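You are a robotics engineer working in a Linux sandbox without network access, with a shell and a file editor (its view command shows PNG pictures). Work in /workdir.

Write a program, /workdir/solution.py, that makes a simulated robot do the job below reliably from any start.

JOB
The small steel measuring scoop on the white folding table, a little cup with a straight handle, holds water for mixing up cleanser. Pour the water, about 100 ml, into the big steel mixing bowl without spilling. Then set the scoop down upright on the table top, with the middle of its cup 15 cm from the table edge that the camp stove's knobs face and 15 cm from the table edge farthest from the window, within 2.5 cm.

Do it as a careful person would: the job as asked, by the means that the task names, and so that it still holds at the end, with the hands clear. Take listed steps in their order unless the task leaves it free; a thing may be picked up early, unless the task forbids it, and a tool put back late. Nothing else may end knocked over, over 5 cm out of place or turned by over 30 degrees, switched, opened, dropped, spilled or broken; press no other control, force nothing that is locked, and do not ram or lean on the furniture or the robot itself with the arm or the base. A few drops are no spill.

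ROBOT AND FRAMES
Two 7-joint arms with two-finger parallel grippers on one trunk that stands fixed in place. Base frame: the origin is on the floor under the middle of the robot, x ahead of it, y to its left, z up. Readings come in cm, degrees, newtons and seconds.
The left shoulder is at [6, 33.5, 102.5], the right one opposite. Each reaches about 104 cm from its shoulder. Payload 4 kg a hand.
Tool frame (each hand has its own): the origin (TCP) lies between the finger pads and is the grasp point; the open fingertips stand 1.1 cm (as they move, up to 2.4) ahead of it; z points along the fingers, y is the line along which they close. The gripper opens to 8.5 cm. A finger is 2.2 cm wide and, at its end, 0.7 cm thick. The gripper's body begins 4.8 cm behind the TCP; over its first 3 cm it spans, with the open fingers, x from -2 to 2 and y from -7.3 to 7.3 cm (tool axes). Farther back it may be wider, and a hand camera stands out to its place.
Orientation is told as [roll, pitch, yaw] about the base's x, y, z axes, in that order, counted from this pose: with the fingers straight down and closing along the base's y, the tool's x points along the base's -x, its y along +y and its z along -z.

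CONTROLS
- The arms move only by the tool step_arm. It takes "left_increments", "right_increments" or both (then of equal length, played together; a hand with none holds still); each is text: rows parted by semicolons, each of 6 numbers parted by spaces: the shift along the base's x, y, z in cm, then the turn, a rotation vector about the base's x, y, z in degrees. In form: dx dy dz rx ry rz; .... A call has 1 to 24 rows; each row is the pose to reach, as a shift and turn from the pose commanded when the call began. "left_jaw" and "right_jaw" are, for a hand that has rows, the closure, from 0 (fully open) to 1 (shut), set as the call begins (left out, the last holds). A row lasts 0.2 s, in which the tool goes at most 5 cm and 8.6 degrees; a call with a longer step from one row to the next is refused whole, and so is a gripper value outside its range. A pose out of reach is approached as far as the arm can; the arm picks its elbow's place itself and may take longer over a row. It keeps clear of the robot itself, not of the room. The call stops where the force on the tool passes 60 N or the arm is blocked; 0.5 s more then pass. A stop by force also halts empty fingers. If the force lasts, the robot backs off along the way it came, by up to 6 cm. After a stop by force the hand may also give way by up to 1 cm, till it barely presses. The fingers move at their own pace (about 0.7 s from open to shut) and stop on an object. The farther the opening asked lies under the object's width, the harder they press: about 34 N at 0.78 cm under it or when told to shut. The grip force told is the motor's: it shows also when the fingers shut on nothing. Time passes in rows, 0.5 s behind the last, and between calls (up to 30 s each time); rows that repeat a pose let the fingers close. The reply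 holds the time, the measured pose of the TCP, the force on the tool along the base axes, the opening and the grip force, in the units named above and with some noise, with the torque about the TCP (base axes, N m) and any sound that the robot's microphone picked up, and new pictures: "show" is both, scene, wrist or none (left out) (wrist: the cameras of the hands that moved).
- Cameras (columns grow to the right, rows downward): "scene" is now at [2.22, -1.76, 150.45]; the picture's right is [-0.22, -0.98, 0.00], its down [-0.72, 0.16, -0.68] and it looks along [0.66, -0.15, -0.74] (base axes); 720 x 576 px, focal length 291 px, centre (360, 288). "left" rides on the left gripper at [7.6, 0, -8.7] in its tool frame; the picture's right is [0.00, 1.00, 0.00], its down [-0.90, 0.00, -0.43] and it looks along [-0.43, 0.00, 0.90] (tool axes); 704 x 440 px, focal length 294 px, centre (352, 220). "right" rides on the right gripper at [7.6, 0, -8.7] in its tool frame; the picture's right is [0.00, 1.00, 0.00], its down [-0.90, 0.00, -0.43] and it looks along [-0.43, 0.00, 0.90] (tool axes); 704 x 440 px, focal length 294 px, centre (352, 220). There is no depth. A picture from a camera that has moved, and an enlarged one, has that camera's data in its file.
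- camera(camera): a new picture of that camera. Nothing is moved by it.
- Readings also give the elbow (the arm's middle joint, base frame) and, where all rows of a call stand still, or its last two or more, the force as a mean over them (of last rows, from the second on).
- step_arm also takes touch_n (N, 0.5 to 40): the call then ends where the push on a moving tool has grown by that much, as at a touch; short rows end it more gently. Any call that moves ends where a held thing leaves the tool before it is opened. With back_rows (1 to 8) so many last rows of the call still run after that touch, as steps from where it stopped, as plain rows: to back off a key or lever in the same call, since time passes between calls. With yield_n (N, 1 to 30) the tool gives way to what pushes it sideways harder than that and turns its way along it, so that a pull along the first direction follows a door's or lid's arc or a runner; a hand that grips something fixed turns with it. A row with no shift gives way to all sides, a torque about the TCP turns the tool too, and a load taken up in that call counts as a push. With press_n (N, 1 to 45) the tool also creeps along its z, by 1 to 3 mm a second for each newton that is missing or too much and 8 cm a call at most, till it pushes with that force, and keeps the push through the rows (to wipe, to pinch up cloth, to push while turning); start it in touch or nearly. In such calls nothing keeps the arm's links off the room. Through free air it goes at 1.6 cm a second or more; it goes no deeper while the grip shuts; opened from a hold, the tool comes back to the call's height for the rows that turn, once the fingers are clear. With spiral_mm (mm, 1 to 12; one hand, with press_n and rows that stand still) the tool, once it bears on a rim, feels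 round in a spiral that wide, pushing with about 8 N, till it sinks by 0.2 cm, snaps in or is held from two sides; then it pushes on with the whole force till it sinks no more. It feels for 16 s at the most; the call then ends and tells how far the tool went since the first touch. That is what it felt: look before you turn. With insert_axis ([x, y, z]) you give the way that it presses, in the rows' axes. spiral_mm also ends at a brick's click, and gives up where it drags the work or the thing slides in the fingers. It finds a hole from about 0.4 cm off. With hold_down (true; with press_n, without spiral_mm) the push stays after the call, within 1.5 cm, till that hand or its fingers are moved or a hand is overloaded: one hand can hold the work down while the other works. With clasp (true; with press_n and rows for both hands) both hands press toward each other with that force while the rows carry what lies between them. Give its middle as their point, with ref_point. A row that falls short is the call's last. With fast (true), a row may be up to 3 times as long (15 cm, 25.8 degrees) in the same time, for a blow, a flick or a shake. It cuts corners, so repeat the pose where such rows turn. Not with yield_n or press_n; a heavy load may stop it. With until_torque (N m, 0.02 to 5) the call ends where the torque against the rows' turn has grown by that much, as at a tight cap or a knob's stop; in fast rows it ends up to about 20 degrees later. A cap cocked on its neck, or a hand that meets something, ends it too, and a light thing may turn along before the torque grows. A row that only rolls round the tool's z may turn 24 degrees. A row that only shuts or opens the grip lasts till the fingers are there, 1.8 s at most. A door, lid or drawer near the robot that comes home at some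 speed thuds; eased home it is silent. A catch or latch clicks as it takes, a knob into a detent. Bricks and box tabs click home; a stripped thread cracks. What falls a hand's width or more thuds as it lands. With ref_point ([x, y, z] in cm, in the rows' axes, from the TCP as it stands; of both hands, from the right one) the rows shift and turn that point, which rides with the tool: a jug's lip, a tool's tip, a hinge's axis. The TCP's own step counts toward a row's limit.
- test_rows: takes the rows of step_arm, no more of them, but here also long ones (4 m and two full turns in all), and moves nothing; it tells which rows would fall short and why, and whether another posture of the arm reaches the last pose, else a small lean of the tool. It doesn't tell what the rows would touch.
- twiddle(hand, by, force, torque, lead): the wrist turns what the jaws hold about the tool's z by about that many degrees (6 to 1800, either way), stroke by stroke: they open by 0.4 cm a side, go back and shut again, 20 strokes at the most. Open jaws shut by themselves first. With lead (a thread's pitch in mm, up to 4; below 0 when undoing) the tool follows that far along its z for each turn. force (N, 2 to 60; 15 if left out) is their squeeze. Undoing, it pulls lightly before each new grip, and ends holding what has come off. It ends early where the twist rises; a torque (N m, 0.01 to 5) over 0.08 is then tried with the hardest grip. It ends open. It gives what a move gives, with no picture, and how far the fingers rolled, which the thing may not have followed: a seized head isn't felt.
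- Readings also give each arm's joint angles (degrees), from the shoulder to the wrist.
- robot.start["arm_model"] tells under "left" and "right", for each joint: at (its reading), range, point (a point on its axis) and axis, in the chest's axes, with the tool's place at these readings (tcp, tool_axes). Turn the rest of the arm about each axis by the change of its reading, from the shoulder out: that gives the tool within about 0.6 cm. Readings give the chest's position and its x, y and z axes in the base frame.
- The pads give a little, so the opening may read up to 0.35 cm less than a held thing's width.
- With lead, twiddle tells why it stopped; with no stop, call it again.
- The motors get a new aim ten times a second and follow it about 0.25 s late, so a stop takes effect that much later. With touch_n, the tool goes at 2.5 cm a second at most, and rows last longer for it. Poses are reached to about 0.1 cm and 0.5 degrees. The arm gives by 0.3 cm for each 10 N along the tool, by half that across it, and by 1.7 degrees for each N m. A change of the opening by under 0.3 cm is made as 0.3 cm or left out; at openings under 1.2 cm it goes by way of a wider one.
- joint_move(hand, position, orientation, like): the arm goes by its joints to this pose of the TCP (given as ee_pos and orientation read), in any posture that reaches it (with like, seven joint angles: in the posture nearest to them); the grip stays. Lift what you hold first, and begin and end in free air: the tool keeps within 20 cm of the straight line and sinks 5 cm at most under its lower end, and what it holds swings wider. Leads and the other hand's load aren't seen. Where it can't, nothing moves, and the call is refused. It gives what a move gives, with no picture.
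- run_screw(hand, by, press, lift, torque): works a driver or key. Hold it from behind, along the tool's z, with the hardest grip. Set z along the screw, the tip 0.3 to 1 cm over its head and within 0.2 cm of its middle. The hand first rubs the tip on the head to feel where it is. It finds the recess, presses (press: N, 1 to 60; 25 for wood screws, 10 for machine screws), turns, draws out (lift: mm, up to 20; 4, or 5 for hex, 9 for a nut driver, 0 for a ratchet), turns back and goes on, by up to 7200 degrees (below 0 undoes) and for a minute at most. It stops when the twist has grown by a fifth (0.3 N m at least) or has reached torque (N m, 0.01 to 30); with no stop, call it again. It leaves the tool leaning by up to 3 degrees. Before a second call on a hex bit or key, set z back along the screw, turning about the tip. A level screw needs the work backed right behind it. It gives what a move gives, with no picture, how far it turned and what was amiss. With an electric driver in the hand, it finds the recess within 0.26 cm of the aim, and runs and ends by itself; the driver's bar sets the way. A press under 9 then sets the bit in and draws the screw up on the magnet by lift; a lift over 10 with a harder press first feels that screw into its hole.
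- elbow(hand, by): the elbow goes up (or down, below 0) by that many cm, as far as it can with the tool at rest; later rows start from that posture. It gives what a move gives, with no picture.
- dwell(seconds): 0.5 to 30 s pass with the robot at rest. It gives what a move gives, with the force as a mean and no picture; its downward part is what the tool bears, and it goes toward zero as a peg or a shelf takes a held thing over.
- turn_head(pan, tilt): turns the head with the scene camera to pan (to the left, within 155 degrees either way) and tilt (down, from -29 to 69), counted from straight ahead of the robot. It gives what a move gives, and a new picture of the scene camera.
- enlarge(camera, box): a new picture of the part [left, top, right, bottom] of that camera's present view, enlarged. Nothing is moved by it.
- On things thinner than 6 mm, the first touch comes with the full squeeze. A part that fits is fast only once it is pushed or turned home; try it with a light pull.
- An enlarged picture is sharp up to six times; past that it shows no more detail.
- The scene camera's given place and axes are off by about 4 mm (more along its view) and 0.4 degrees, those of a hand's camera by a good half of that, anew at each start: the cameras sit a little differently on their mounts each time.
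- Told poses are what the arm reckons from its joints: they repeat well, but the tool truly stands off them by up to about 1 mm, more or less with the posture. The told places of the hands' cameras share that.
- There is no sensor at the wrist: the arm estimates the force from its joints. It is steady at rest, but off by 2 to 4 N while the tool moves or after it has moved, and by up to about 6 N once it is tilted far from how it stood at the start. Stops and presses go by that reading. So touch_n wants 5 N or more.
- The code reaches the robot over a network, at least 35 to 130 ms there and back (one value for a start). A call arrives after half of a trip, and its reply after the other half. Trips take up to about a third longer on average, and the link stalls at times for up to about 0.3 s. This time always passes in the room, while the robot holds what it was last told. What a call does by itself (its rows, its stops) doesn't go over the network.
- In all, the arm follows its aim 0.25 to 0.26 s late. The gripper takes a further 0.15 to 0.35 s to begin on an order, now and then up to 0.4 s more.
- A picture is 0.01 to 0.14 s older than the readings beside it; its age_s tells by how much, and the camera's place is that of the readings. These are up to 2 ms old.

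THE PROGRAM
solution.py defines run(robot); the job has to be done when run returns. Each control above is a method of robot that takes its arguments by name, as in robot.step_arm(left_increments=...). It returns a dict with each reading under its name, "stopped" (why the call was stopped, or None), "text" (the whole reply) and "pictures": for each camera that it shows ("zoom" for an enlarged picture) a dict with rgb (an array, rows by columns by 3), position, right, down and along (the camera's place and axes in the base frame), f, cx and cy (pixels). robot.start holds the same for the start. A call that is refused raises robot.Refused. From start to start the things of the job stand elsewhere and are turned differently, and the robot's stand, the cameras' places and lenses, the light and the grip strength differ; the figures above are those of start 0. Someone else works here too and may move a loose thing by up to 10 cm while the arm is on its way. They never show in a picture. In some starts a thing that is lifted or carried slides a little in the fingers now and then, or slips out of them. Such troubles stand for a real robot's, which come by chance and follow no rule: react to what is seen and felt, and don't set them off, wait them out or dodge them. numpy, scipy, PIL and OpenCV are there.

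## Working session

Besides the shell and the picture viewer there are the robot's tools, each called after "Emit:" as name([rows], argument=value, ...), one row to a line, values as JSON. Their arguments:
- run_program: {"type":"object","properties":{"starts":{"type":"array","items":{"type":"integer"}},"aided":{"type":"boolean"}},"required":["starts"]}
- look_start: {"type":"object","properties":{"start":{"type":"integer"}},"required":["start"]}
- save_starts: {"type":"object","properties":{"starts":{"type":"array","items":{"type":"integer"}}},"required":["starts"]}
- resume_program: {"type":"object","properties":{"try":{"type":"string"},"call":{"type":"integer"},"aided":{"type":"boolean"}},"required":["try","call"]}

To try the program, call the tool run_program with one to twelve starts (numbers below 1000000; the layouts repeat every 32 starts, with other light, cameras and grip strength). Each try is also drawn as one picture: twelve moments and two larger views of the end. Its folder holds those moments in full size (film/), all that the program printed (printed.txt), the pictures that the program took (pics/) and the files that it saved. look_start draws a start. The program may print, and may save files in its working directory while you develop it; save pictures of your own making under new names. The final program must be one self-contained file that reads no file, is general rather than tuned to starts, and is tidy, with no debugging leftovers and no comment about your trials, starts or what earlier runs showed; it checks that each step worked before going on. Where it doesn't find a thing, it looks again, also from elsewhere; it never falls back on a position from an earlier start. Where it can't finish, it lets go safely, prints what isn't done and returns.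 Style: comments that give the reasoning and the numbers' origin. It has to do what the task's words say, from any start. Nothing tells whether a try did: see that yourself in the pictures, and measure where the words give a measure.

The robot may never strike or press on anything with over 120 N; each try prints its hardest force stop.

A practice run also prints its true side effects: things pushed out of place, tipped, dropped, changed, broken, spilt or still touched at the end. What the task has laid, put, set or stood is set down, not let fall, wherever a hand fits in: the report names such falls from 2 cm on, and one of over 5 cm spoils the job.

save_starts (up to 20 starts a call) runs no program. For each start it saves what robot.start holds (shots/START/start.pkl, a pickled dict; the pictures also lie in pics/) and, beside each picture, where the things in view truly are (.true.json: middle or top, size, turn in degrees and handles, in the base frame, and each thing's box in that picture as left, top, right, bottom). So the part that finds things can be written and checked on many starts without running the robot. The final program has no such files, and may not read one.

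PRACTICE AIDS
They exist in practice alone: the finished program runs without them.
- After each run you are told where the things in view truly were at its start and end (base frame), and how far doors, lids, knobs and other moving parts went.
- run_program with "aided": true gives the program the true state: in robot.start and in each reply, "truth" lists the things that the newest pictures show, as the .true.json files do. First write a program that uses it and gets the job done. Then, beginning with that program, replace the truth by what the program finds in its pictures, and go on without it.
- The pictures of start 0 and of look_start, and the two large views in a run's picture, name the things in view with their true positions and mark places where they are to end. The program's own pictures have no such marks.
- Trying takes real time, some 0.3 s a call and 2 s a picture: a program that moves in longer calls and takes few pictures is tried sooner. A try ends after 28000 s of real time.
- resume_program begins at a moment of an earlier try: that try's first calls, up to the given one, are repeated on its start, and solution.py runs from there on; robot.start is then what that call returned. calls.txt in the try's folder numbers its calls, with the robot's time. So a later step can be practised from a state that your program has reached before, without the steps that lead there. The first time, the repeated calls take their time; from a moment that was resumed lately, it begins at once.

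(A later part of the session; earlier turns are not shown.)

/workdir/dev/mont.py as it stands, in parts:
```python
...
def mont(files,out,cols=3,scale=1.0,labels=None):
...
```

Emit:
run_program(starts=[0,1,2,7,10,14], aided=true)

```text
start 0: the program ran to its end; ended at 74 s after 43 calls; force stops 0; side effects: none; picture: runs/007_start0/film.png
truly, at the start (base frame, cm): measuring cup middle [63.3, 1.6, 76.6], turned 135.0 degrees; steel mixing bowl middle [79.1, -20.8, 77.9], turned -45.0 degrees; glass pot lid middle [75.9, 34.5, 103.9], turned -97.0 degrees; berry skin middle [49.1, 1.3, 74.2], turned -5.0 degrees; left burner knob middle [68.3, 19.0, 78.8], turned to 0.0 degrees (shut 0.0, open 160.0)
truly, at the end (base frame, cm): measuring cup middle [45.6, 12.6, 76.6], turned -157.0 degrees; steel mixing bowl middle [79.1, -20.8, 77.9], turned -45.0 degrees; berry skin middle [49.1, 1.3, 74.2], turned -5.0 degrees; left burner knob middle [68.3, 19.0, 78.8], turned to 0.0 degrees (shut 0.0, open 160.0); igniter button middle [74.9, 12.7, 79.2], slid to -0.0 (shut 0.0, open 0.6)
truly, parts that move: left burner knob turns from 0 (shut) to 160 (open) degrees: 0 at the start, 0 to 0 on the way, 0 at the end; igniter button slides from 0 (shut) to 6 (open) mm: -0 at the start, -0 to -0 on the way, -0 at the end; right burner knob turns from 0 (shut) to 160 (open) degrees: 0 at the start, 0 to 0 on the way, 0 at the end; right wind shield turns from 90 (shut) to 0 (open) degrees: 0 at the start, 0 to 0 on the way, 0 at the end; left wind shield turns from 90 (shut) to 0 (open) degrees: 0 at the start, 0 to 0 on the way, 0 at the end
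and [-3.4 -1.9  4.2] [-6.  -3.9 -0. ] bowl [79.1, -20.8] q4 78.5 
at t24 tcp [66.  -1.4 77.2] w 8.53 cup [63.3, 1.6, 76.6] 135.0 0 inhand [-3.4 -1.8 -1.3] [-6.  -3.8 -5.6] bowl [79.1, -20.8] q4 75.0 
shut t26 tcp [66.1 -1.3 77.3] w 7.72 cup [63.4, 1.7, 76.6] 135.0 0 inhand [-3.4 -1.8 -1.2] [-6.1 -3.8 -5.5] bowl [79.1, -20.8] q4 74.9 
lift2 t28 tcp [66.  -1.4 79.1] w 7.72 cup [63.3, 1.6, 78.5] 135.0 0 inhand [-3.4 -1.8 -1.3] [-6.1 -3.8 -5.4] bowl [79.1, -20.8] q4 75.4 
lift10 t30 tcp [66.  -1.4 87.2] w 7.72 cup [63.3, 1.5, 86.5] 135.0 1 inhand [-3.4 -1.8 -1.2] [-6.1 -3.8 -5.5] bowl [79.1, -20.8] q4 73.0 
overbowl t34 tcp [ 75.6 -18.6  87. ] w 7.72 cup [71.8, -17.4, 86.4] 165.0 1 inhand [-3.4 -1.8 -1.2] [-6.1 -3.9 -5.5] bowl [79.1, -20.8] q4 79.5 
pour18 t36 tcp [ 76.2 -17.1  88.1] w 7.72 cup [73.0, -14.9, 89.1] 148.0 24 inhand [-3.4 -1.8 -1.2] [-6.1 -3.8 -5.5] bowl [79.1, -20.8] q4 58.1 
pour42 t42 tcp [ 78.6 -17.2  89.6] w 7.72 cup [77.1, -14.9, 92.6] 133.0 61 inhand [-3.4 -1.8 -1.2] [-6.1 -3.8 -5.4] bowl [79.1, -20.8] q4 58.2 
pour56 t45 tcp [ 79.4 -18.4  90.4] w 7.72 cup [78.4, -16.9, 94.0] 148.0 82 inhand [-3.4 -1.8 -1.1] [-6.1 -3.8 -5.4] bowl [79.1, -20.8] q4 74.7 
pour71 t49 tcp [ 79.4 -19.9  91.6] w 7.72 cup [78.1, -19.6, 95.4] -175.0 105 inhand [-3.4 -1.8 -1.2] [-6.1 -3.9 -5.4] bowl [79.1, -20.8] q4 92.6 
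upright t57 tcp [ 75.7 -18.6  87.1] w 7.72 cup [71.8, -17.4, 86.4] 165.0 0 inhand [-3.5 -1.8 -1.2] [-6.1 -3.8 -5.5] bowl [79.1, -20.8] q4 79.4 
overgoal t61 tcp [49.3 14.  87.1] w 7.72 cup [45.6, 12.6, 86.4] -157.0 0 inhand [-3.4 -1.8 -1.2] [-6.  -3.8 -5.5] bowl [79.1, -20.8] q4 95.8 
low t63 tcp [49.3 14.  78.2] w 7.72 cup [45.6, 12.6, 77.5] -157.0 1 inhand [-3.4 -1.8 -1.1] [-6.1 -3.9 -5.5] bowl [79.1, -20.8] q4 98.9 
down t66 tcp [49.3 14.  77.3] w 7.72 cup [45.6, 12.6, 76.6] -157.0 0 inhand [-3.4 -1.8 -1.2] [-6.  -3.8 -5.5] bowl [79.1, -20.8] q4 98.8 stopped in row 11 (right hand): the force on the tool changed by as much as was asked; the commanded pose now lies on the row's line, as far along as the tool got
[-1.4, 1.0, -2.8]
open t67 tcp [49.3 14.  77.3] w 8.53 cup [45.6, 12.6, 76.6] -157.0 0 inhand [-3.4 -1.8 -1.2] [-6.  -3.8 -5.5] bowl [79.1, -20.8] q4 98.8 
back t70 tcp [46.6 11.  84.1] w 8.53 cup [45.6, 12.6, 76.6] -157.0 0 inhand [-3.3 -1.9  6.8] [-6.  -3.9  2.5] bowl [79.1, -20.8] q4 105.6 
final t74 tcp [ 48.6  -2.2 110.9] w 8.53 cup [45.6, 12.6, 76.6] -157.0 0 inhand [ -7.1 -12.5  34.6] [-10.2 -14.3  30.5] bowl [79.1, -20.8] q4 86.2

start 1: the program ran to its end; ended at 73 s after 43 calls; force stops 0; side effects: none; picture: runs/007_start1/film.png
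truly, at the start (base frame, cm): measuring cup middle [64.5, 10.4, 76.6], turned 135.0 degrees; steel mixing bowl middle [84.2, -19.7, 77.9], turned 49.0 degrees; berry skin middle [52.7, -2.3, 74.2], turned -5.0 degrees; glass pot lid middle [79.4, 30.9, 103.9], turned -97.0 degrees; left burner knob middle [71.8, 15.4, 78.8], turned to 0.0 degrees (shut 0.0, open 160.0); stock pot middle [79.4, 30.7, 92.0], turned -45.0 degrees; left wind shield middle [69.6, 47.4, 90.1], turned to 0.0 degrees (shut 90.0, open 0.0)
truly, at the end (base frame, cm): measuring cup middle [52.4, 14.8, 76.6], turned 98.0 degrees; steel mixing bowl middle [84.2, -19.7, 77.9], turned 49.0 degrees; berry skin middle [52.7, -2.3, 74.2], turned -5.0 degrees; left burner knob middle [71.8, 15.4, 78.8], turned to 0.0 degrees (shut 0.0, open 160.0); igniter button middle [78.5, 9.2, 79.2], slid to -0.0 (shut 0.0, open 0.6)
truly, parts that move: left burner knob turns from 0 (shut) to 160 (open) degrees: 0 at the start, 0 to 0 on the way, 0 at the end; left wind shield turns from 90 (shut) to 0 (open) degrees: 0 at the start, 0 to 0 on the way, 0 at the end; igniter button slides from 0 (shut) to 6 (open) mm: -0 at the start, -0 to -0 on the way, -0 at the end; right burner knob turns from 0 (shut) to 160 (open) degrees: 0 at the start, 0 to 0 on the way, 0 at the end; right wind shield turns from 90 (shut) to 0 (open) degrees: 0 at the start, 0 to 0 on the way, 0 at the end; stove lid turns from 0 (shut) to 90 (open) degrees: 90 at the start, 90 to 90 on the way, 90 at the end
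 135.0 0 inhand [ 1.9 -3.5  7.5] [ 5.5 -7.6  7.1] bowl [84.2, -19.7] q4 67.5 
at t22 tcp [67.5  7.  77.2] w 8.52 cup [64.5, 10.4, 76.6] 135.0 0 inhand [ 2.  -3.5  2.2] [ 5.6 -7.6  1.8] bowl [84.2, -19.7] q4 63.1 
shut t24 tcp [67.5  7.  77.3] w 7.75 cup [64.5, 10.4, 76.6] 135.0 0 inhand [ 1.8 -3.5  2.2] [ 5.5 -7.5  1.9] bowl [84.2, -19.7] q4 63.0 
lift2 t26 tcp [67.5  7.  79.1] w 7.75 cup [64.5, 10.4, 78.3] 135.0 0 inhand [ 1.9 -3.5  2.3] [ 5.5 -7.5  1.9] bowl [84.2, -19.7] q4 62.6 
lift10 t28 tcp [67.5  7.1 87.3] w 7.75 cup [64.5, 10.4, 86.5] 135.0 1 inhand [ 1.8 -3.5  2.2] [ 5.6 -7.5  1.9] bowl [84.2, -19.7] q4 61.0 
overbowl t34 tcp [ 77.4 -18.1  87. ] w 7.75 cup [79.5, -14.2, 86.3] 65.0 0 inhand [ 1.9 -3.5  2.2] [ 5.5 -7.5  1.8] bowl [84.2, -19.7] q4 82.3 
pour18 t36 tcp [ 77.9 -16.8  88.2] w 7.75 cup [81.0, -13.6, 87.7] 46.0 24 inhand [ 1.8 -3.5  2.2] [ 5.5 -7.5  1.9] bowl [84.2, -19.7] q4 61.6 
pour42 t42 tcp [ 80.2 -16.6  89.6] w 7.75 cup [84.4, -15.1, 89.7] 13.0 61 inhand [ 1.8 -3.5  2.2] [ 5.5 -7.5  1.9] bowl [84.2, -19.7] q4 57.8 
pour56 t45 tcp [ 81.  -17.9  90.5] w 7.75 cup [85.5, -17.7, 90.8] -6.0 82 inhand [ 1.9 -3.5  2.2] [ 5.5 -7.4  1.9] bowl [84.2, -19.7] q4 71.9 
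pour71 t49 tcp [ 81.1 -19.4  91.5] w 7.75 cup [85.3, -20.8, 92.1] -28.0 105 inhand [ 1.9 -3.4  2.2] [ 5.6 -7.5  1.9] bowl [84.2, -19.7] q4 90.0 
upright t57 tcp [ 77.3 -18.1  87. ] w 7.75 cup [79.4, -14.2, 86.3] 65.0 0 inhand [ 1.8 -3.5  2.2] [ 5.5 -7.5  1.8] bowl [84.2, -19.7] q4 82.4 
overgoal t61 tcp [52.9 10.5 87.2] w 7.75 cup [52.5, 14.9, 86.4] 99.0 0 inhand [ 1.8 -3.5  2.2] [ 5.4 -7.5  1.8] bowl [84.2, -19.7] q4 101.5 
low t63 tcp [52.8 10.4 78.2] w 7.75 cup [52.4, 14.8, 77.5] 98.0 0 inhand [ 1.8 -3.5  2.2] [ 5.4 -7.5  1.9] bowl [84.2, -19.7] q4 104.0 
down t65 tcp [52.8 10.4 77.4] w 7.75 cup [52.4, 14.9, 76.6] 98.0 0 inhand [ 1.8 -3.6  2.2] [ 5.5 -7.5  1.9] bowl [84.2, -19.7] q4 104.0 stopped in row 9 (right hand): the force on the tool changed by as much as was asked; the commanded pose now lies on the row's line, as far along as the tool got
[0.8, -0.3, 1.6]
open t67 tcp [52.8 10.4 77.4] w 8.52 cup [52.4, 14.8, 76.6] 98.0 0 inhand [ 1.8 -3.5  2.2] [ 5.5 -7.5  1.9] bowl [84.2, -19.7] q4 104.0 
back t69 tcp [49.4  7.2 83.7] w 8.52 cup [52.4, 14.8, 76.6] 98.0 0 inhand [ 2.  -3.5 10. ] [ 5.7 -7.4  9.7] bowl [84.2, -19.7] q4 111.8 
final t73 tcp [ 52.2  -5.8 110.9] w 8.52 cup [52.4, 14.8, 76.6] 98.0 0 inhand [ -1.2 -14.5  37.3] [  2.6 -18.4  36.4] bowl [84.2, -19.7] q4 84.8

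start 2: the program ran to its end; ended at 71 s after 43 calls; force stops 0; side effects: none; picture: runs/007_start2/film.png
truly, at the start (base frame, cm): measuring cup middle [39.4, 14.5, 76.6], turned 135.0 degrees; steel mixing bowl middle [72.1, -11.3, 77.9], turned -35.0 degrees; glass pot lid middle [72.3, 38.0, 103.9], turned -97.0 degrees; stock pot middle [72.4, 37.8, 92.0], turned -45.0 degrees; left wind shield middle [62.5, 54.4, 90.1], turned to 0.0 degrees (shut 90.0, open 0.0); left burner knob middle [64.8, 22.5, 78.8], turned to 0.0 degrees (shut 0.0, open 160.0); igniter button middle [71.4, 16.3, 79.2], slid to -0.0 (shut 0.0, open 0.6)
truly, at the end (base frame, cm): measuring cup middle [44.7, 21.4, 76.6], turned 106.0 degrees; steel mixing bowl middle [72.1, -11.3, 77.9], turned -35.0 degrees; berry skin middle [45.6, 4.8, 74.2], turned -5.0 degrees; berry skin middle [43.0, 3.6, 74.0], turned -4.0 degrees; left burner knob middle [64.8, 22.5, 78.8], turned to 0.0 degrees (shut 0.0, open 160.0); left wind shield middle [62.5, 54.4, 90.1], turned to 0.0 degrees (shut 90.0, open 0.0); igniter button middle [71.4, 16.3, 79.2], slid to -0.0 (shut 0.0, open 0.6)
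truly, parts that move: left wind shield turns from 90 (shut) to 0 (open) degrees: 0 at the start, 0 to 0 on the way, 0 at the end; left burner knob turns from 0 (shut) to 160 (open) degrees: 0 at the start, 0 to 0 on the way, 0 at the end; igniter button slides from 0 (shut) to 6 (open) mm: -0 at the start, -0 to -0 on the way, -0 at the end; right burner knob turns from 0 (shut) to 160 (open) degrees: 0 at the start, 0 to 0 on the way, 0 at the end; right wind shield turns from 90 (shut) to 0 (open) degrees: 0 at the start, 0 to 0 on the way, 0 at the end
 76.6] 135.0 0 inhand [ 1.9 -3.6  7.5] [ 5.7 -7.7  7.2] bowl [72.1, -11.3] q4 113.7 
at t19 tcp [42.4 11.2 77.2] w 8.53 cup [39.4, 14.5, 76.6] 135.0 0 inhand [ 1.9 -3.5  2.1] [ 5.6 -7.6  1.8] bowl [72.1, -11.3] q4 109.9 
shut t21 tcp [42.4 11.2 77.2] w 7.75 cup [39.4, 14.6, 76.6] 135.0 0 inhand [ 2.  -3.5  2.2] [ 5.6 -7.5  1.8] bowl [72.1, -11.3] q4 109.9 
lift2 t23 tcp [42.4 11.1 79.2] w 7.75 cup [39.5, 14.5, 78.5] 135.0 0 inhand [ 1.9 -3.4  2.2] [ 5.5 -7.5  1.8] bowl [72.1, -11.3] q4 109.8 
lift10 t25 tcp [42.4 11.1 87.2] w 7.75 cup [39.4, 14.5, 86.5] 135.0 0 inhand [ 1.9 -3.5  2.2] [ 5.6 -7.5  1.8] bowl [72.1, -11.3] q4 107.7 
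overbowl t30 tcp [68.4 -9.6 87. ] w 7.72 cup [69.9, -5.6, 86.2] 72.0 3 inhand [ 1.8 -3.3  2.2] [ 5.5 -7.4  2.1] bowl [72.1, -11.3] q4 96.5 
pour18 t32 tcp [68.7 -8.2 88.2] w 7.72 cup [71.2, -4.6, 87.7] 55.0 25 inhand [ 1.8 -3.4  2.2] [ 5.5 -7.4  2.1] bowl [72.1, -11.3] q4 79.3 
pour42 t38 tcp [70.9 -7.8 89.6] w 7.72 cup [74.8, -5.8, 89.6] 23.0 63 inhand [ 1.8 -3.3  2.2] [ 5.6 -7.3  2.2] bowl [72.1, -11.3] q4 75.3 
pour56 t41 tcp [71.8 -8.8 90.5] w 7.72 cup [76.2, -8.0, 90.8] 4.0 84 inhand [ 1.9 -3.4  2.2] [ 5.5 -7.4  2.1] bowl [72.1, -11.3] q4 87.9 
pour71 t46 tcp [ 72.2 -10.3  91.5] w 7.72 cup [76.5, -11.0, 92.1] -17.0 106 inhand [ 1.8 -3.4  2.2] [ 5.6 -7.4  2.2] bowl [72.1, -11.3] q4 103.3 
upright t53 tcp [68.3 -9.7 87. ] w 7.72 cup [69.9, -5.6, 86.3] 72.0 3 inhand [ 1.8 -3.4  2.2] [ 5.5 -7.4  2.2] bowl [72.1, -11.3] q4 96.5 
overgoal t57 tcp [45.8 17.5 87.1] w 7.72 cup [44.8, 21.7, 86.5] 105.0 5 inhand [ 1.9 -3.3  2.1] [ 5.7 -7.2  2.2] bowl [72.1, -11.3] q4 101.0 
low t59 tcp [45.7 17.4 78.2] w 7.72 cup [44.8, 21.6, 77.6] 105.0 5 inhand [ 1.9 -3.3  2.1] [ 5.6 -7.2  2.2] bowl [72.1, -11.3] q4 103.0 
down t62 tcp [45.7 17.5 77.1] w 7.75 cup [44.8, 21.8, 76.6] 105.0 4 inhand [ 2.  -3.4  2. ] [ 5.7 -7.3  2.1] bowl [72.1, -11.3] q4 103.3 stopped in row 11 (right hand): the force on the tool changed by as much as was asked; the commanded pose now lies on the row's line, as far along as the tool got
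[-1.5, -0.2, -0.2]
open t64 tcp [45.8 17.5 77.1] w 8.53 cup [44.7, 21.4, 76.6] 106.0 0 inhand [ 1.7 -3.2  1.8] [ 5.5 -7.2  1.5] bowl [72.1, -11.3] q4 102.9 
back t67 tcp [42.9 13.7 83.7] w 8.53 cup [44.7, 21.4, 76.6] 106.0 0 inhand [ 1.8 -3.3  9.9] [ 5.5 -7.2  9.6] bowl [72.1, -11.3] q4 111.3 
final t70 tcp [ 45.1   1.2 110.9] w 8.53 cup [44.7, 21.4, 76.6] 106.0 0 inhand [ -1.9 -14.8  36.9] [  1.3 -19.   35.7] bowl [72.1, -11.3] q4 89.1

start 7: the program ran to its end; ended at 69 s after 43 calls; force stops 0; side effects: none; picture: runs/007_start7/film.png
truly, at the start (base frame, cm): measuring cup middle [53.4, -5.8, 76.6], turned 135.0 degrees; steel mixing bowl middle [75.6, -17.3, 77.9], turned -45.0 degrees; glass pot lid middle [72.3, 38.0, 103.9], turned -97.0 degrees; berry skin middle [45.6, 4.8, 74.2], turned -5.0 degrees; left burner knob middle [64.8, 22.5, 78.8], turned to 0.0 degrees (shut 0.0, open 160.0); stock pot middle [72.4, 37.8, 92.0], turned -45.0 degrees; igniter button middle [71.4, 16.3, 79.2], slid to -0.0 (shut 0.0, open 0.6)
truly, at the end (base frame, cm): measuring cup middle [42.8, 16.3, 76.6], turned -154.0 degrees; steel mixing bowl middle [75.6, -17.3, 77.9], turned -45.0 degrees; berry skin middle [45.6, 4.8, 74.2], turned -5.0 degrees; berry skin middle [43.0, 3.6, 74.0], turned -4.0 degrees; left burner knob middle [64.8, 22.5, 78.8], turned to 0.0 degrees (shut 0.0, open 160.0); left wind shield middle [62.5, 54.4, 90.1], turned to 0.0 degrees (shut 90.0, open 0.0); igniter button middle [71.4, 16.3, 79.2], slid to -0.0 (shut 0.0, open 0.6)
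truly, parts that move: left burner knob turns from 0 (shut) to 160 (open) degrees: 0 at the start, 0 to 0 on the way, 0 at the end; igniter button slides from 0 (shut) to 6 (open) mm: -0 at the start, -0 to -0 on the way, -0 at the end; left wind shield turns from 90 (shut) to 0 (open) degrees: 0 at the start, 0 to 0 on the way, 0 at the end; right burner knob turns from 0 (shut) to 160 (open) degrees: 0 at the start, 0 to 0 on the way, 0 at the end; right wind shield turns from 90 (shut) to 0 (open) degrees: 0 at the start, 0 to 0 on the way, 0 at the end
 -1.8  4.2] [-6.1 -3.8 -0.1] bowl [75.6, -17.3] q4 105.6 
at t21 tcp [56.2 -8.8 77.2] w 8.51 cup [53.4, -5.8, 76.6] 135.0 0 inhand [-3.5 -1.8 -1.3] [-6.1 -3.8 -5.6] bowl [75.6, -17.3] q4 104.1 
shut t23 tcp [56.2 -8.7 77.2] w 7.73 cup [53.4, -5.8, 76.6] 135.0 0 inhand [-3.5 -1.8 -1.2] [-6.1 -3.8 -5.5] bowl [75.6, -17.3] q4 104.1 
lift2 t25 tcp [56.1 -8.8 79.2] w 7.73 cup [53.3, -5.8, 78.5] 135.0 0 inhand [-3.5 -1.8 -1.2] [-6.1 -3.9 -5.5] bowl [75.6, -17.3] q4 103.8 
lift10 t27 tcp [56.2 -8.7 87.2] w 7.73 cup [53.3, -5.9, 86.1] 135.0 5 inhand [-3.7 -1.7 -0.8] [-6.7 -4.  -4.9] bowl [75.6, -17.3] q4 100.8 
overbowl t30 tcp [ 72.  -15.3  86.9] w 7.73 cup [68.1, -14.5, 85.0] 167.0 7 inhand [-4.1 -1.7 -0.1] [-7.2 -3.9 -4. ] bowl [75.6, -17.3] q4 85.9 
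pour18 t32 tcp [ 72.6 -13.9  88.2] w 7.73 cup [68.9, -11.5, 88.0] 149.0 17 inhand [-4.1 -1.7 -0.2] [-7.1 -3.9 -4. ] bowl [75.6, -17.3] q4 65.6 
pour42 t38 tcp [ 74.9 -13.7  89.5] w 7.73 cup [73.0, -10.4, 91.9] 129.0 54 inhand [-4.1 -1.7 -0.1] [-7.2 -3.9 -3.9] bowl [75.6, -17.3] q4 66.7 
pour56 t41 tcp [ 75.7 -14.8  90.5] w 7.73 cup [74.7, -12.2, 94.0] 134.0 75 inhand [-4.1 -1.7 -0.2] [-7.2 -3.9 -4. ] bowl [75.6, -17.3] q4 80.9 
pour71 t45 tcp [ 75.8 -16.4  91.5] w 7.73 cup [74.9, -15.0, 95.5] 174.0 98 inhand [-4.  -1.6 -0.2] [-7.2 -3.9 -4. ] bowl [75.6, -17.3] q4 98.2 
upright t52 tcp [ 71.9 -15.4  87.1] w 7.73 cup [68.2, -14.5, 85.0] 167.0 10 inhand [-4.  -1.7  0.1] [-7.3 -3.9 -3.6] bowl [75.6, -17.3] q4 86.3 
overgoal t57 tcp [45.8 17.5 87.2] w 7.73 cup [42.4, 16.0, 84.9] -154.0 13 inhand [-4.  -1.7  0.3] [-7.5 -3.9 -3.2] bowl [75.6, -17.3] q4 94.6 
low t59 tcp [45.8 17.5 78.6] w 7.73 cup [42.4, 15.9, 76.3] -154.0 13 inhand [-4.  -1.7  0.3] [-7.5 -3.9 -3.2] bowl [75.6, -17.3] q4 97.7 
down t61 tcp [45.9 17.7 78.3] w 7.73 cup [42.4, 16.0, 76.5] -154.0 8 inhand [-3.9 -1.7 -0.2] [-7.1 -3.9 -4.1] bowl [75.6, -17.3] q4 97.9 stopped in row 7 (right hand): the force on the tool changed by as much as was asked; the commanded pose now lies on the row's line, as far along as the tool got
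[2.2, -0.5, -1.3]
open t62 tcp [45.9 17.7 78.3] w 8.51 cup [42.8, 16.3, 76.6] -154.0 0 inhand [-3.5 -1.6 -0.1] [-6.1 -3.8 -4.3] bowl [75.6, -17.3] q4 97.8 
back t65 tcp [43.3 14.4 84.2] w 8.51 cup [42.8, 16.3, 76.6] -154.0 0 inhand [-2.7 -1.6  7.2] [-5.3 -3.7  2.9] bowl [75.6, -17.3] q4 104.3 
final t68 tcp [ 45.1   1.3 110.9] w 8.51 cup [42.8, 16.3, 76.6] -154.0 0 inhand [ -6.5 -12.3  34.8] [ -9.6 -13.9  30.7] bowl [75.6, -17.3] q4 87.4

start 10: the program crashed; ended at 21 s after 12 calls; force stops 0; side effects: none; picture: runs/007_start10/film.png
truly, at the start (base frame, cm): measuring cup middle [65.7, 1.6, 76.6], turned 135.0 degrees; steel mixing bowl middle [75.6, -24.4, 77.9], turned -45.0 degrees; glass pot lid middle [72.3, 30.9, 103.9], turned -97.0 degrees; left burner knob middle [64.8, 15.4, 78.8], turned to 0.0 degrees (shut 0.0, open 160.0); berry skin middle [45.6, -2.3, 74.2], turned -5.0 degrees; stock pot middle [72.4, 30.7, 92.0], turned -45.0 degrees; igniter button middle [71.4, 9.2, 79.2], slid to -0.0 (shut 0.0, open 0.6)
truly, at the end (base frame, cm): measuring cup middle [65.7, 1.6, 76.6], turned 135.0 degrees; steel mixing bowl middle [75.6, -24.4, 77.9], turned -45.0 degrees; igniter button middle [71.4, 9.2, 79.2], slid to -0.0 (shut 0.0, open 0.6); right burner knob middle [77.6, 2.6, 78.8], turned to 0.0 degrees (shut 0.0, open 160.0); left burner knob middle [64.8, 15.4, 78.8], turned to 0.0 degrees (shut 0.0, open 160.0); berry skin middle [45.6, -2.3, 74.2], turned -5.0 degrees; shop towel middle [77.6, -19.9, 74.0], its own corners [[59.3, -19.2, 74.1], [78.3, -38.3, 74.2], [96.0, -20.6, 74.1], [76.9, -1.6, 74.1]], 100% lying open; stove grate middle [79.4, 23.8, 81.4], turned -45.0 degrees; glass pot lid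 middle [72.3, 30.9, 103.9], turned -97.0 degrees; stock pot middle [72.4, 30.7, 92.0], turned -45.0 degrees; camp stove middle [79.8, 23.2, 78.6], turned -45.0 degrees; right wind shield middle [101.1, 7.8, 90.5], turned to 0.0 degrees (shut 90.0, open 0.0); left wind shield middle [62.5, 47.3, 90.1], turned to 0.0 degrees (shut 90.0, open 0.0)
truly, parts that move: left burner knob turns from 0 (shut) to 160 (open) degrees: 0 at the start, 0 to 0 on the way, 0 at the end; igniter button slides from 0 (shut) to 6 (open) mm: -0 at the start, -0 to -0 on the way, -0 at the end; left wind shield turns from 90 (shut) to 0 (open) degrees: 0 at the start, 0 to 0 on the way, 0 at the end; right burner knob turns from 0 (shut) to 160 (open) degrees: 0 at the start, 0 to 0 on the way, 0 at the end; right wind shield turns from 90 (shut) to 0 (open) degrees: 0 at the start, 0 to 0 on the way, 0 at the end
survey t14 tcp [ 52.2 -12.8 110.9] w 8.53 cup [65.7, 1.6, 76.6] 135.0 0 inhand [ 3.3 -0.9 39.5] [ 4.3 -5.7 37.2] bowl [75.6, -24.4] q4 90.4 
[  1.  -20.   60.    1.3  61.6]
far t18 tcp [60.6 -3.8 97. ] w 8.53 cup [65.7, 1.6, 76.6] 135.0 0 inhand [-5.2 -5.5 20.3] [-7.1 -8.9 16.6] bowl [75.6, -24.4] q4 88.0 
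near t19 tcp [60.7 -3.8 96.6] w 8.53 cup [65.7, 1.6, 76.6] 135.0 0 inhand [-5.2 -5.6 19.9] [-7.1 -9.  16.2] bowl [75.6, -24.4] q4 87.9 
Traceback (most recent call last):
  File "solution.py", line 145, in run
    try: job(r)
         ~~~^^^
  File "solution.py", line 112, in job
    A.go(p,R,step=1,touch_n=8); say('at'); A.look()
    ~~~~^^^^^^^^^^^^^^^^^^^^^^
  File "solution.py", line 34, in go
    def go(s,p,R=None,step=4.,swing=8.,**kw): return s.play(s.line(np.asarray(p,float),R,step,swing),**kw)
                                                     ~~~~~~^^^^^^^^^^^^^^^^^^^^^^^^^^^^^^^^^^^^^^^^^^^^^^^
  File "solution.py", line 27, in play
    s.read(s.robot.step_arm(**s.rows(poses[i:i+24]),**kw))
           ~~~~~~~~~~~~~~~~^^^^^^^^^^^^^^^^^^^^^^^^^^^^^^
  File "solution.py", line 83, in f
    rep=getattr(s.r,name)(**kw); s.note(name,rep); return rep
Refused: row 1 steps farther than a row can; nothing moved

start 14: the program ran to its end; ended at 69 s after 43 calls; force stops 0; side effects: none; picture: runs/007_start14/film.png
truly, at the start (base frame, cm): measuring cup middle [60.4, 13.0, 76.6], turned 135.0 degrees; steel mixing bowl middle [72.9, -11.5, 77.9], turned 134.0 degrees; glass pot lid middle [72.3, 38.0, 103.9], turned -97.0 degrees; berry skin middle [45.6, 4.8, 74.2], turned -5.0 degrees; left burner knob middle [64.8, 22.5, 78.8], turned to 0.0 degrees (shut 0.0, open 160.0); stock pot middle [72.4, 37.8, 92.0], turned -45.0 degrees; igniter button middle [71.4, 16.3, 79.2], slid to -0.0 (shut 0.0, open 0.6)
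truly, at the end (base frame, cm): measuring cup middle [42.2, 15.8, 76.6], turned -153.0 degrees; steel mixing bowl middle [72.9, -11.5, 77.9], turned 134.0 degrees; berry skin middle [45.6, 4.8, 74.2], turned -5.0 degrees; left burner knob middle [64.8, 22.5, 78.8], turned to 0.0 degrees (shut 0.0, open 160.0); left wind shield middle [62.5, 54.4, 90.1], turned to 0.0 degrees (shut 90.0, open 0.0); igniter button middle [71.4, 16.3, 79.2], slid to -0.0 (shut 0.0, open 0.6)
truly, parts that move: left burner knob turns from 0 (shut) to 160 (open) degrees: 0 at the start, 0 to 0 on the way, 0 at the end; igniter button slides from 0 (shut) to 6 (open) mm: -0 at the start, -0 to -0 on the way, -0 at the end; left wind shield turns from 90 (shut) to 0 (open) degrees: 0 at the start, 0 to 0 on the way, 0 at the end; right burner knob turns from 0 (shut) to 160 (open) degrees: 0 at the start, 0 to 0 on the way, 0 at the end; right wind shield turns from 90 (shut) to 0 (open) degrees: 0 at the start, 0 to 0 on the way, 0 at the end
76.6] 135.0 0 inhand [-3.4 -1.8  4.2] [-6.  -3.8 -0. ] bowl [72.9, -11.5] q4 60.7 
at t20 tcp [63.2 10.  77.2] w 8.51 cup [60.4, 13.0, 76.6] 135.0 0 inhand [-3.5 -1.9 -1.3] [-6.  -3.9 -5.5] bowl [72.9, -11.5] q4 59.6 
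shut t22 tcp [63.1 10.  77.2] w 7.73 cup [60.4, 13.0, 76.6] 135.0 0 inhand [-3.3 -1.9 -1.3] [-5.9 -3.9 -5.5] bowl [72.9, -11.5] q4 59.2 
lift2 t24 tcp [63.3 10.1 79.3] w 7.73 cup [60.6, 13.0, 78.7] 135.0 0 inhand [-3.3 -1.9 -1.2] [-6.  -3.8 -5.5] bowl [72.9, -11.5] q4 58.1 
lift10 t26 tcp [63.2 10.  87.2] w 7.73 cup [60.5, 12.9, 86.6] 135.0 1 inhand [-3.3 -1.8 -1.2] [-6.  -3.9 -5.5] bowl [72.9, -11.5] q4 56.4 
overbowl t30 tcp [69.  -9.8 86.9] w 7.73 cup [65.1, -9.2, 86.3] 173.0 1 inhand [-3.4 -1.8 -1.3] [-5.9 -3.9 -5.6] bowl [72.9, -11.5] q4 88.9 
pour18 t32 tcp [69.6 -8.3 88.2] w 7.73 cup [66.1, -6.5, 89.2] 156.0 24 inhand [-3.4 -1.9 -1.2] [-6.  -3.9 -5.6] bowl [72.9, -11.5] q4 69.6 
pour42 t38 tcp [71.9 -8.  89.5] w 7.73 cup [70.1, -6.0, 92.6] 141.0 62 inhand [-3.4 -1.8 -1.2] [-6.  -3.9 -5.6] bowl [72.9, -11.5] q4 69.5 
pour56 t41 tcp [72.8 -9.  90.6] w 7.73 cup [71.7, -7.9, 94.2] 157.0 83 inhand [-3.3 -1.8 -1.3] [-5.9 -3.9 -5.6] bowl [72.9, -11.5] q4 83.9 
pour71 t45 tcp [ 73.  -10.5  91.4] w 7.73 cup [71.7, -10.4, 95.2] -165.0 105 inhand [-3.3 -1.8 -1.2] [-5.9 -3.9 -5.5] bowl [72.9, -11.5] q4 100.6 
upright t53 tcp [69.1 -9.8 87. ] w 7.73 cup [65.2, -9.2, 86.4] 173.0 0 inhand [-3.3 -1.9 -1.3] [-5.9 -3.9 -5.5] bowl [72.9, -11.5] q4 88.9 
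overgoal t56 tcp [45.7 17.4 87.2] w 7.73 cup [42.1, 15.8, 86.6] -153.0 0 inhand [-3.3 -1.8 -1.2] [-5.9 -3.8 -5.5] bowl [72.9, -11.5] q4 95.5 
low t59 tcp [45.7 17.4 78.2] w 7.73 cup [42.2, 15.8, 77.6] -153.0 0 inhand [-3.3 -1.8 -1.2] [-5.9 -3.9 -5.5] bowl [72.9, -11.5] q4 98.3 
down t62 tcp [45.8 17.6 77.2] w 7.73 cup [42.3, 15.9, 76.6] -153.0 0 inhand [-3.4 -1.8 -1.2] [-6.  -3.9 -5.5] bowl [72.9, -11.5] q4 97.9 stopped in row 10 (right hand): the force on the tool changed by as much as was asked; the commanded pose now lies on the row's line, as far along as the tool got
[1.9, 1.5, 1.4]
open t63 tcp [45.8 17.5 77.2] w 8.51 cup [42.2, 15.8, 76.6] -153.0 0 inhand [-3.3 -1.8 -1.2] [-6.  -3.9 -5.5] bowl [72.9, -11.5] q4 97.8 
back t65 tcp [43.3 14.3 84.2] w 8.51 cup [42.2, 15.8, 76.6] -153.0 0 inhand [-3.3 -1.8  6.8] [-6.  -3.9  2.5] bowl [72.9, -11.5] q4 104.8 
final t69 tcp [ 45.    1.3 110.9] w 8.51 cup [42.2, 15.8, 76.6] -153.0 0 inhand [ -7.3 -12.3  34.5] [-10.4 -13.9  30.3] bowl [72.9, -11.5] q4 88.2
```

```bash
cd /workdir && ls runs/007_start10 && cat > dev/lg.py <<'EOF'
import pickle,sys,numpy as np,cv2
def load(run):
    L=pickle.load(open(f'runs/{run}/log.pkl','rb'))
    for e in L:
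        for p in e['pics'].values():
            p['rgb']=cv2.imdecode(p['rgb'],1)
            for k in ('position','right','down','along'): p[k]=np.array(p[k],float)
    return L
if __name__=='__main__':
    for i,e in enumerate(load(sys.argv[1])):
        print(i,e['name'],e['tag'],e.get('t'),e.get('right_ee_pos'),e.get('right_joint angles'),e.get('stopped') or '',list(e['pics']))
        if len(sys.argv)>2 and str(i) in sys.argv[2:]: print(e['text'])
EOF
python3 dev/lg.py 007_start10 8 10; cut -c1-300 runs/007_start10/calls.txt | tail -5
```

```text
calls.txt
film
film.png
log.pkl
pics
printed.txt
solution.py
0 start  0.0 [40.12, -22.52, 109.26] [132.3, -28.3, 84.2, 93.0, 28.2, 90.1, 131.1]  ['scene', 'right', 'left']
1 step_arm  6.0 [40.12, -22.52, 109.26] [132.3, -28.3, 84.2, 93.0, 28.2, 90.1, 131.1]  []
2 turn_head head 7.4 [40.12, -22.52, 109.26] [132.3, -28.3, 84.2, 93.0, 28.2, 90.1, 131.1]  ['scene']
3 step_arm head 10.8 [46.08, -17.74, 110.09] [149.5, -26.3, 112.9, 79.4, 14.5, 87.4, 76.1]  []
4 step_arm head 14.2 [52.2, -12.84, 110.92] [150.9, -13.9, 125.6, 90.4, 2.5, 57.8, 21.8]  []
5 camera survey None None None  ['right']
6 enlarge surveyzoom None None None  ['zoom']
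7 step_arm surveyzoom 18.1 [60.59, -3.77, 96.96] [175.3, -58.5, 94.1, 88.0, 86.6, 84.1, -83.7]  []
8 camera far None None None  ['right']
taken
9 step_arm far 19.3 [60.7, -3.85, 96.62] [175.4, -59.7, 93.3, 87.9, 87.8, 85.3, -84.3]  []
10 camera near None None None  ['right']
taken
11 step_arm near 20.8 [60.94, -3.98, 96.29] [175.4, -59.9, 93.6, 88.2, 88.4, 85.1, -85.4]  []
7 18.1 s step_arm
8 18.2 s camera
9 19.3 s step_arm
10 19.4 s camera
11 20.8 s step_arm
```

```bash
cd /workdir && python3 - <<'EOF'
import pickle,sys
sys.path.insert(0,'dev')
from lg import load
for s in range(20):
    st=pickle.load(open(f'shots/{s}/start.pkl','rb'))
    print(s,st['right_joint angles'],st['right_elbow'],'|',st['left_joint angles'],st['left_elbow'])
print([ (j['range']) for j in st['arm_model']['right']['joints']] if 'joints' in st['arm_model']['right'] else st['arm_model']['right'])
for s in (0,1,2,7,14):
    L=load(f'007_start{s}')
    print(s,[L[i]['right_joint angles'] for i in (4,7)], L[1]['left_joint angles'],L[1]['left_ee_pos'],L[1]['left_elbow'])
print(load('007_start10')[9]['text'])
EOF
```

```text
0 [-37.0, 31.1, -73.2, 86.8, 29.8, 84.1, 143.1] [22.31, -46.5, 138.8] | [-1.5, 13.8, -33.0, 73.5, 7.5, 94.8, 149.9] [15.7, 33.9, 143.39]
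1 [-2.0, 19.2, -38.3, 87.4, 12.1, 77.6, 142.7] [19.4, -34.11, 142.3] | [2.4, 15.8, -29.1, 86.5, 7.7, 79.7, 148.0] [17.09, 33.21, 143.1]
2 [-2.6, 14.8, -35.6, 75.9, 8.5, 92.0, 148.3] [16.31, -34.1, 143.3] | [-44.6, 28.3, -81.2, 78.5, 28.1, 96.0, 147.8] [19.01, 47.39, 139.8]
3 [7.5, 16.8, -26.9, 74.6, 7.4, 90.4, 146.6] [17.8, -32.0, 142.91] | [1.4, 17.5, -35.0, 76.7, 9.9, 88.8, 144.8] [18.31, 33.38, 142.7]
4 [-26.3, 21.5, -67.6, 87.3, 19.8, 84.6, 138.3] [18.91, -40.41, 141.89] | [-21.9, 21.9, -63.3, 87.3, 19.5, 83.0, 137.7] [19.69, 39.49, 141.69]
5 [1.5, 17.0, -33.6, 80.1, 9.3, 85.5, 145.5] [18.0, -33.3, 142.8] | [-36.0, 31.1, -72.4, 86.1, 29.5, 84.4, 142.9] [22.6, 46.31, 138.8]
6 [-50.2, 34.3, -89.1, 88.9, 34.3, 90.3, 141.6] [20.01, -51.49, 137.61] | [0.2, 15.9, -33.1, 81.8, 8.7, 84.8, 146.9] [17.19, 33.6, 143.01]
7 [-37.9, 20.9, -78.9, 85.1, 20.5, 90.7, 140.0] [16.71, -42.69, 142.0] | [-24.9, 22.0, -67.4, 86.0, 20.3, 85.5, 137.4] [19.41, 40.32, 141.71]
8 [-2.0, 13.6, -32.4, 81.4, 7.3, 86.9, 150.1] [15.61, -34.0, 143.5] | [3.8, 16.6, -29.1, 84.3, 8.1, 81.1, 146.8] [17.7, 32.83, 142.89]
9 [-23.5, 21.7, -65.4, 86.4, 19.8, 84.5, 137.8] [19.41, -39.79, 141.79] | [8.9, 12.7, -18.7, 79.3, 4.0, 88.7, 152.7] [15.01, 32.21, 143.61]
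10 [132.3, -28.3, 84.2, 93.0, 28.2, 90.1, 131.1] [19.91, -46.62, 139.8] | [16.4, 19.8, -20.4, 72.8, 6.8, 88.5, 144.2] [19.6, 29.61, 142.11]
11 [-1.1, 19.9, -38.4, 86.2, 12.5, 78.2, 141.7] [19.9, -33.9, 142.2] | [-3.0, 16.4, -38.3, 76.7, 10.0, 90.3, 145.9] [17.4, 34.3, 142.98]
12 [2.3, 16.4, -32.1, 77.6, 8.6, 88.4, 146.4] [17.59, -33.19, 142.89] | [-12.5, 20.4, -35.0, 80.4, 11.7, 82.8, 157.8] [19.89, 36.79, 142.0]
13 [1.8, 16.0, -32.8, 71.4, 8.6, 95.0, 147.1] [17.3, -33.3, 143.0] | [-5.6, 12.2, -34.1, 81.0, 6.8, 88.8, 151.9] [14.42, 34.5, 143.72]
14 [1.2, 17.7, -34.7, 80.1, 10.0, 85.3, 144.5] [18.49, -33.4, 142.7] | [-34.6, 24.9, -82.4, 83.1, 24.7, 93.1, 134.4] [19.5, 43.59, 140.89]
15 [-13.5, 12.4, -41.7, 87.3, 8.2, 83.5, 151.5] [14.21, -35.7, 143.7] | [-1.5, 21.2, -41.7, 83.6, 14.3, 80.5, 139.6] [20.82, 34.1, 141.91]
16 [-23.5, 21.6, -64.6, 87.9, 19.6, 82.9, 138.0] [19.41, -39.81, 141.8] | [6.4, 15.7, -25.7, 81.0, 6.8, 84.8, 148.1] [17.11, 32.39, 143.1]
17 [-4.2, 16.2, -39.2, 78.5, 10.2, 88.9, 146.1] [17.29, -34.51, 143.01] | [-7.3, 11.2, -33.8, 85.1, 6.2, 85.7, 153.6] [13.69, 34.58, 143.8]
18 [-11.4, 13.3, -41.3, 85.4, 8.8, 84.6, 150.0] [15.01, -35.49, 143.5] | [5.5, 10.8, -19.9, 76.8, 3.6, 93.0, 155.1] [13.7, 32.91, 143.91]
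19 [-1.1, 21.0, -41.5, 81.8, 13.9, 82.4, 139.7] [20.7, -34.0, 141.9] | [0.8, 16.5, -33.7, 79.7, 9.1, 86.5, 146.1] [17.6, 33.51, 142.9]
{'at': [-1.09, 21.0, -41.49, 81.77, 13.86, 82.39, 139.68], 'range': [[-175.0, 175.0], [-126.0, 126.0], [-175.0, 175.0], [2.0, 145.0], [-175.0, 175.0], [-117.0, 117.0], [-175.0, 175.0]], 'point': [[6.0, -33.0, -12.84], [5.99, -33.54, 0.0], [13.51, -34.32, 19.64], [20.67, -33.98, 39.43], [36.03, -20.13, 36.83], [44.03, -13.32, 35.44], [44.03, -13.3, 18.69]], 'axis': [[0.0, 0.0, 1.0], [0.0191, 0.9998, 0.0], [-0.3583, 0.0068, -0.9336], [-0.6041, 0.7608, 0.2374], [-0.7558, -0.6413, 0.132], [-0.647, 0.7625, 0.0], [-0.0004, -0.0003, 1.0]], 'slides': [False, False, False, False, False, False, False], 'tcp': [44.03, -13.29, 4.49], 'tool_axes': [[-1.0, 0.0, -0.0004], [0.0, 1.0, 0.0003], [0.0004, 0.0003, -1.0]]}
0 [[-5.8, 20.2, -37.2, 79.5, 5.4, 60.3, 16.4], [52.6, 44.1, 18.2, 76.1, 18.5, 47.5, -71.8]] [-101.4, 30.3, -115.7, 84.3, 28.3, 107.5, 171.6] [30.0, 47.99, 117.98] [0.49, 52.99, 139.1]
1 [[6.1, 20.0, -11.2, 76.0, -9.2, 62.6, 32.0], [4.4, 52.4, -26.9, 66.7, -12.8, 46.8, 69.1]] [-95.8, 35.2, -119.5, 84.2, 32.5, 111.4, 164.1] [30.01, 48.02, 118.04] [2.08, 56.51, 137.2]
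2 [[16.2, 14.2, -12.6, 84.1, -5.0, 58.1, 19.0], [7.7, 31.9, -36.7, 112.9, -18.8, 15.2, 61.2]] [-100.6, 30.9, -116.3, 84.3, 28.9, 108.1, 170.4] [29.99, 47.94, 118.01] [0.69, 53.5, 138.9]
7 [[-1.4, 17.4, -37.7, 83.2, 6.4, 58.6, 10.2], [53.7, 30.1, 13.1, 102.9, 33.7, 38.2, -88.1]] [-101.3, 30.3, -115.7, 84.3, 28.4, 107.6, 171.4] [29.96, 48.01, 117.96] [0.5, 53.0, 139.12]
14 [[17.3, 14.1, -11.0, 84.1, -5.8, 58.2, 19.5], [64.8, 54.3, 30.5, 57.5, 3.9, 60.7, -69.7]] [-94.8, 36.4, -120.6, 84.4, 33.4, 112.2, 162.5] [29.95, 47.99, 117.99] [2.49, 57.31, 136.68]
t: 19.3
left_ee_pos: [29.99, 47.95, 118.02]
left_orientation: [0.0, 0.0, 0.0]
left_force: [-2.6, 0.1, 1.7]
left_wrist_torque: [0.11, -0.3, -0.17]
left_gripper_width: 8.53
left_grasp_force: 0.1
left_joint angles: [-92.9, 37.8, -121.9, 84.3, 34.6, 113.6, 160.1]
left_elbow: [3.2, 58.22, 136.1]
right_ee_pos: [60.7, -3.85, 96.62]
right_orientation: [0.4, 28.4, 179.4]
right_force: [-1.1, -0.5, 2.7]
right_wrist_torque: [0.23, 0.06, 0.21]
right_gripper_width: 8.53
right_grasp_force: 0.1
right_joint angles: [175.4, -59.7, 93.3, 87.9, 87.8, 85.3, -84.3]
right_elbow: [41.99, -34.7, 124.3]
right hand out of reach, approached as far as the arm can: row 2 (row 2: joint 1 at its end (1 is at the shoulder); short by 0.5 cm and 1.0 degrees)
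right joints allow a turn about the tool's z of: [90.0, -260.0]
chest position: [0.01, -0.0, 102.49]
chest axes: [[1.0, 0.0, 0.0], [0.0, 1.0, 0.0], [0.0, 0.0, 1.0]]
head pan, tilt: [0.1, 52.0]
```

```bash
cd /workdir && cat > dev/sh.py <<'EOF'
import sys; sys.path.insert(0,'dev')
from lg import load; from mont import mont
# usage: out cols scale run:tag,tag ...
ims=[];lab=[]
for a in sys.argv[4:]:
    run,tags=a.split(':'); L=load(run)
    for t in tags.split(','):
        for e in L:
            if e['tag']==t and e['pics']:
                for p in e['pics'].values(): ims.append(p['rgb'][:,:,::-1].copy()); lab.append(run[4:]+' '+t)
mont(ims,sys.argv[1],int(sys.argv[2]),float(sys.argv[3]),lab)
EOF
python3 dev/sh.py dev/m1.png 3 0.9 007_start7:survey,surveyzoom,far,near,shut,lift10,overbowl,pour18,pour42,upright,overgoal,final
```

```text
(no output)
```

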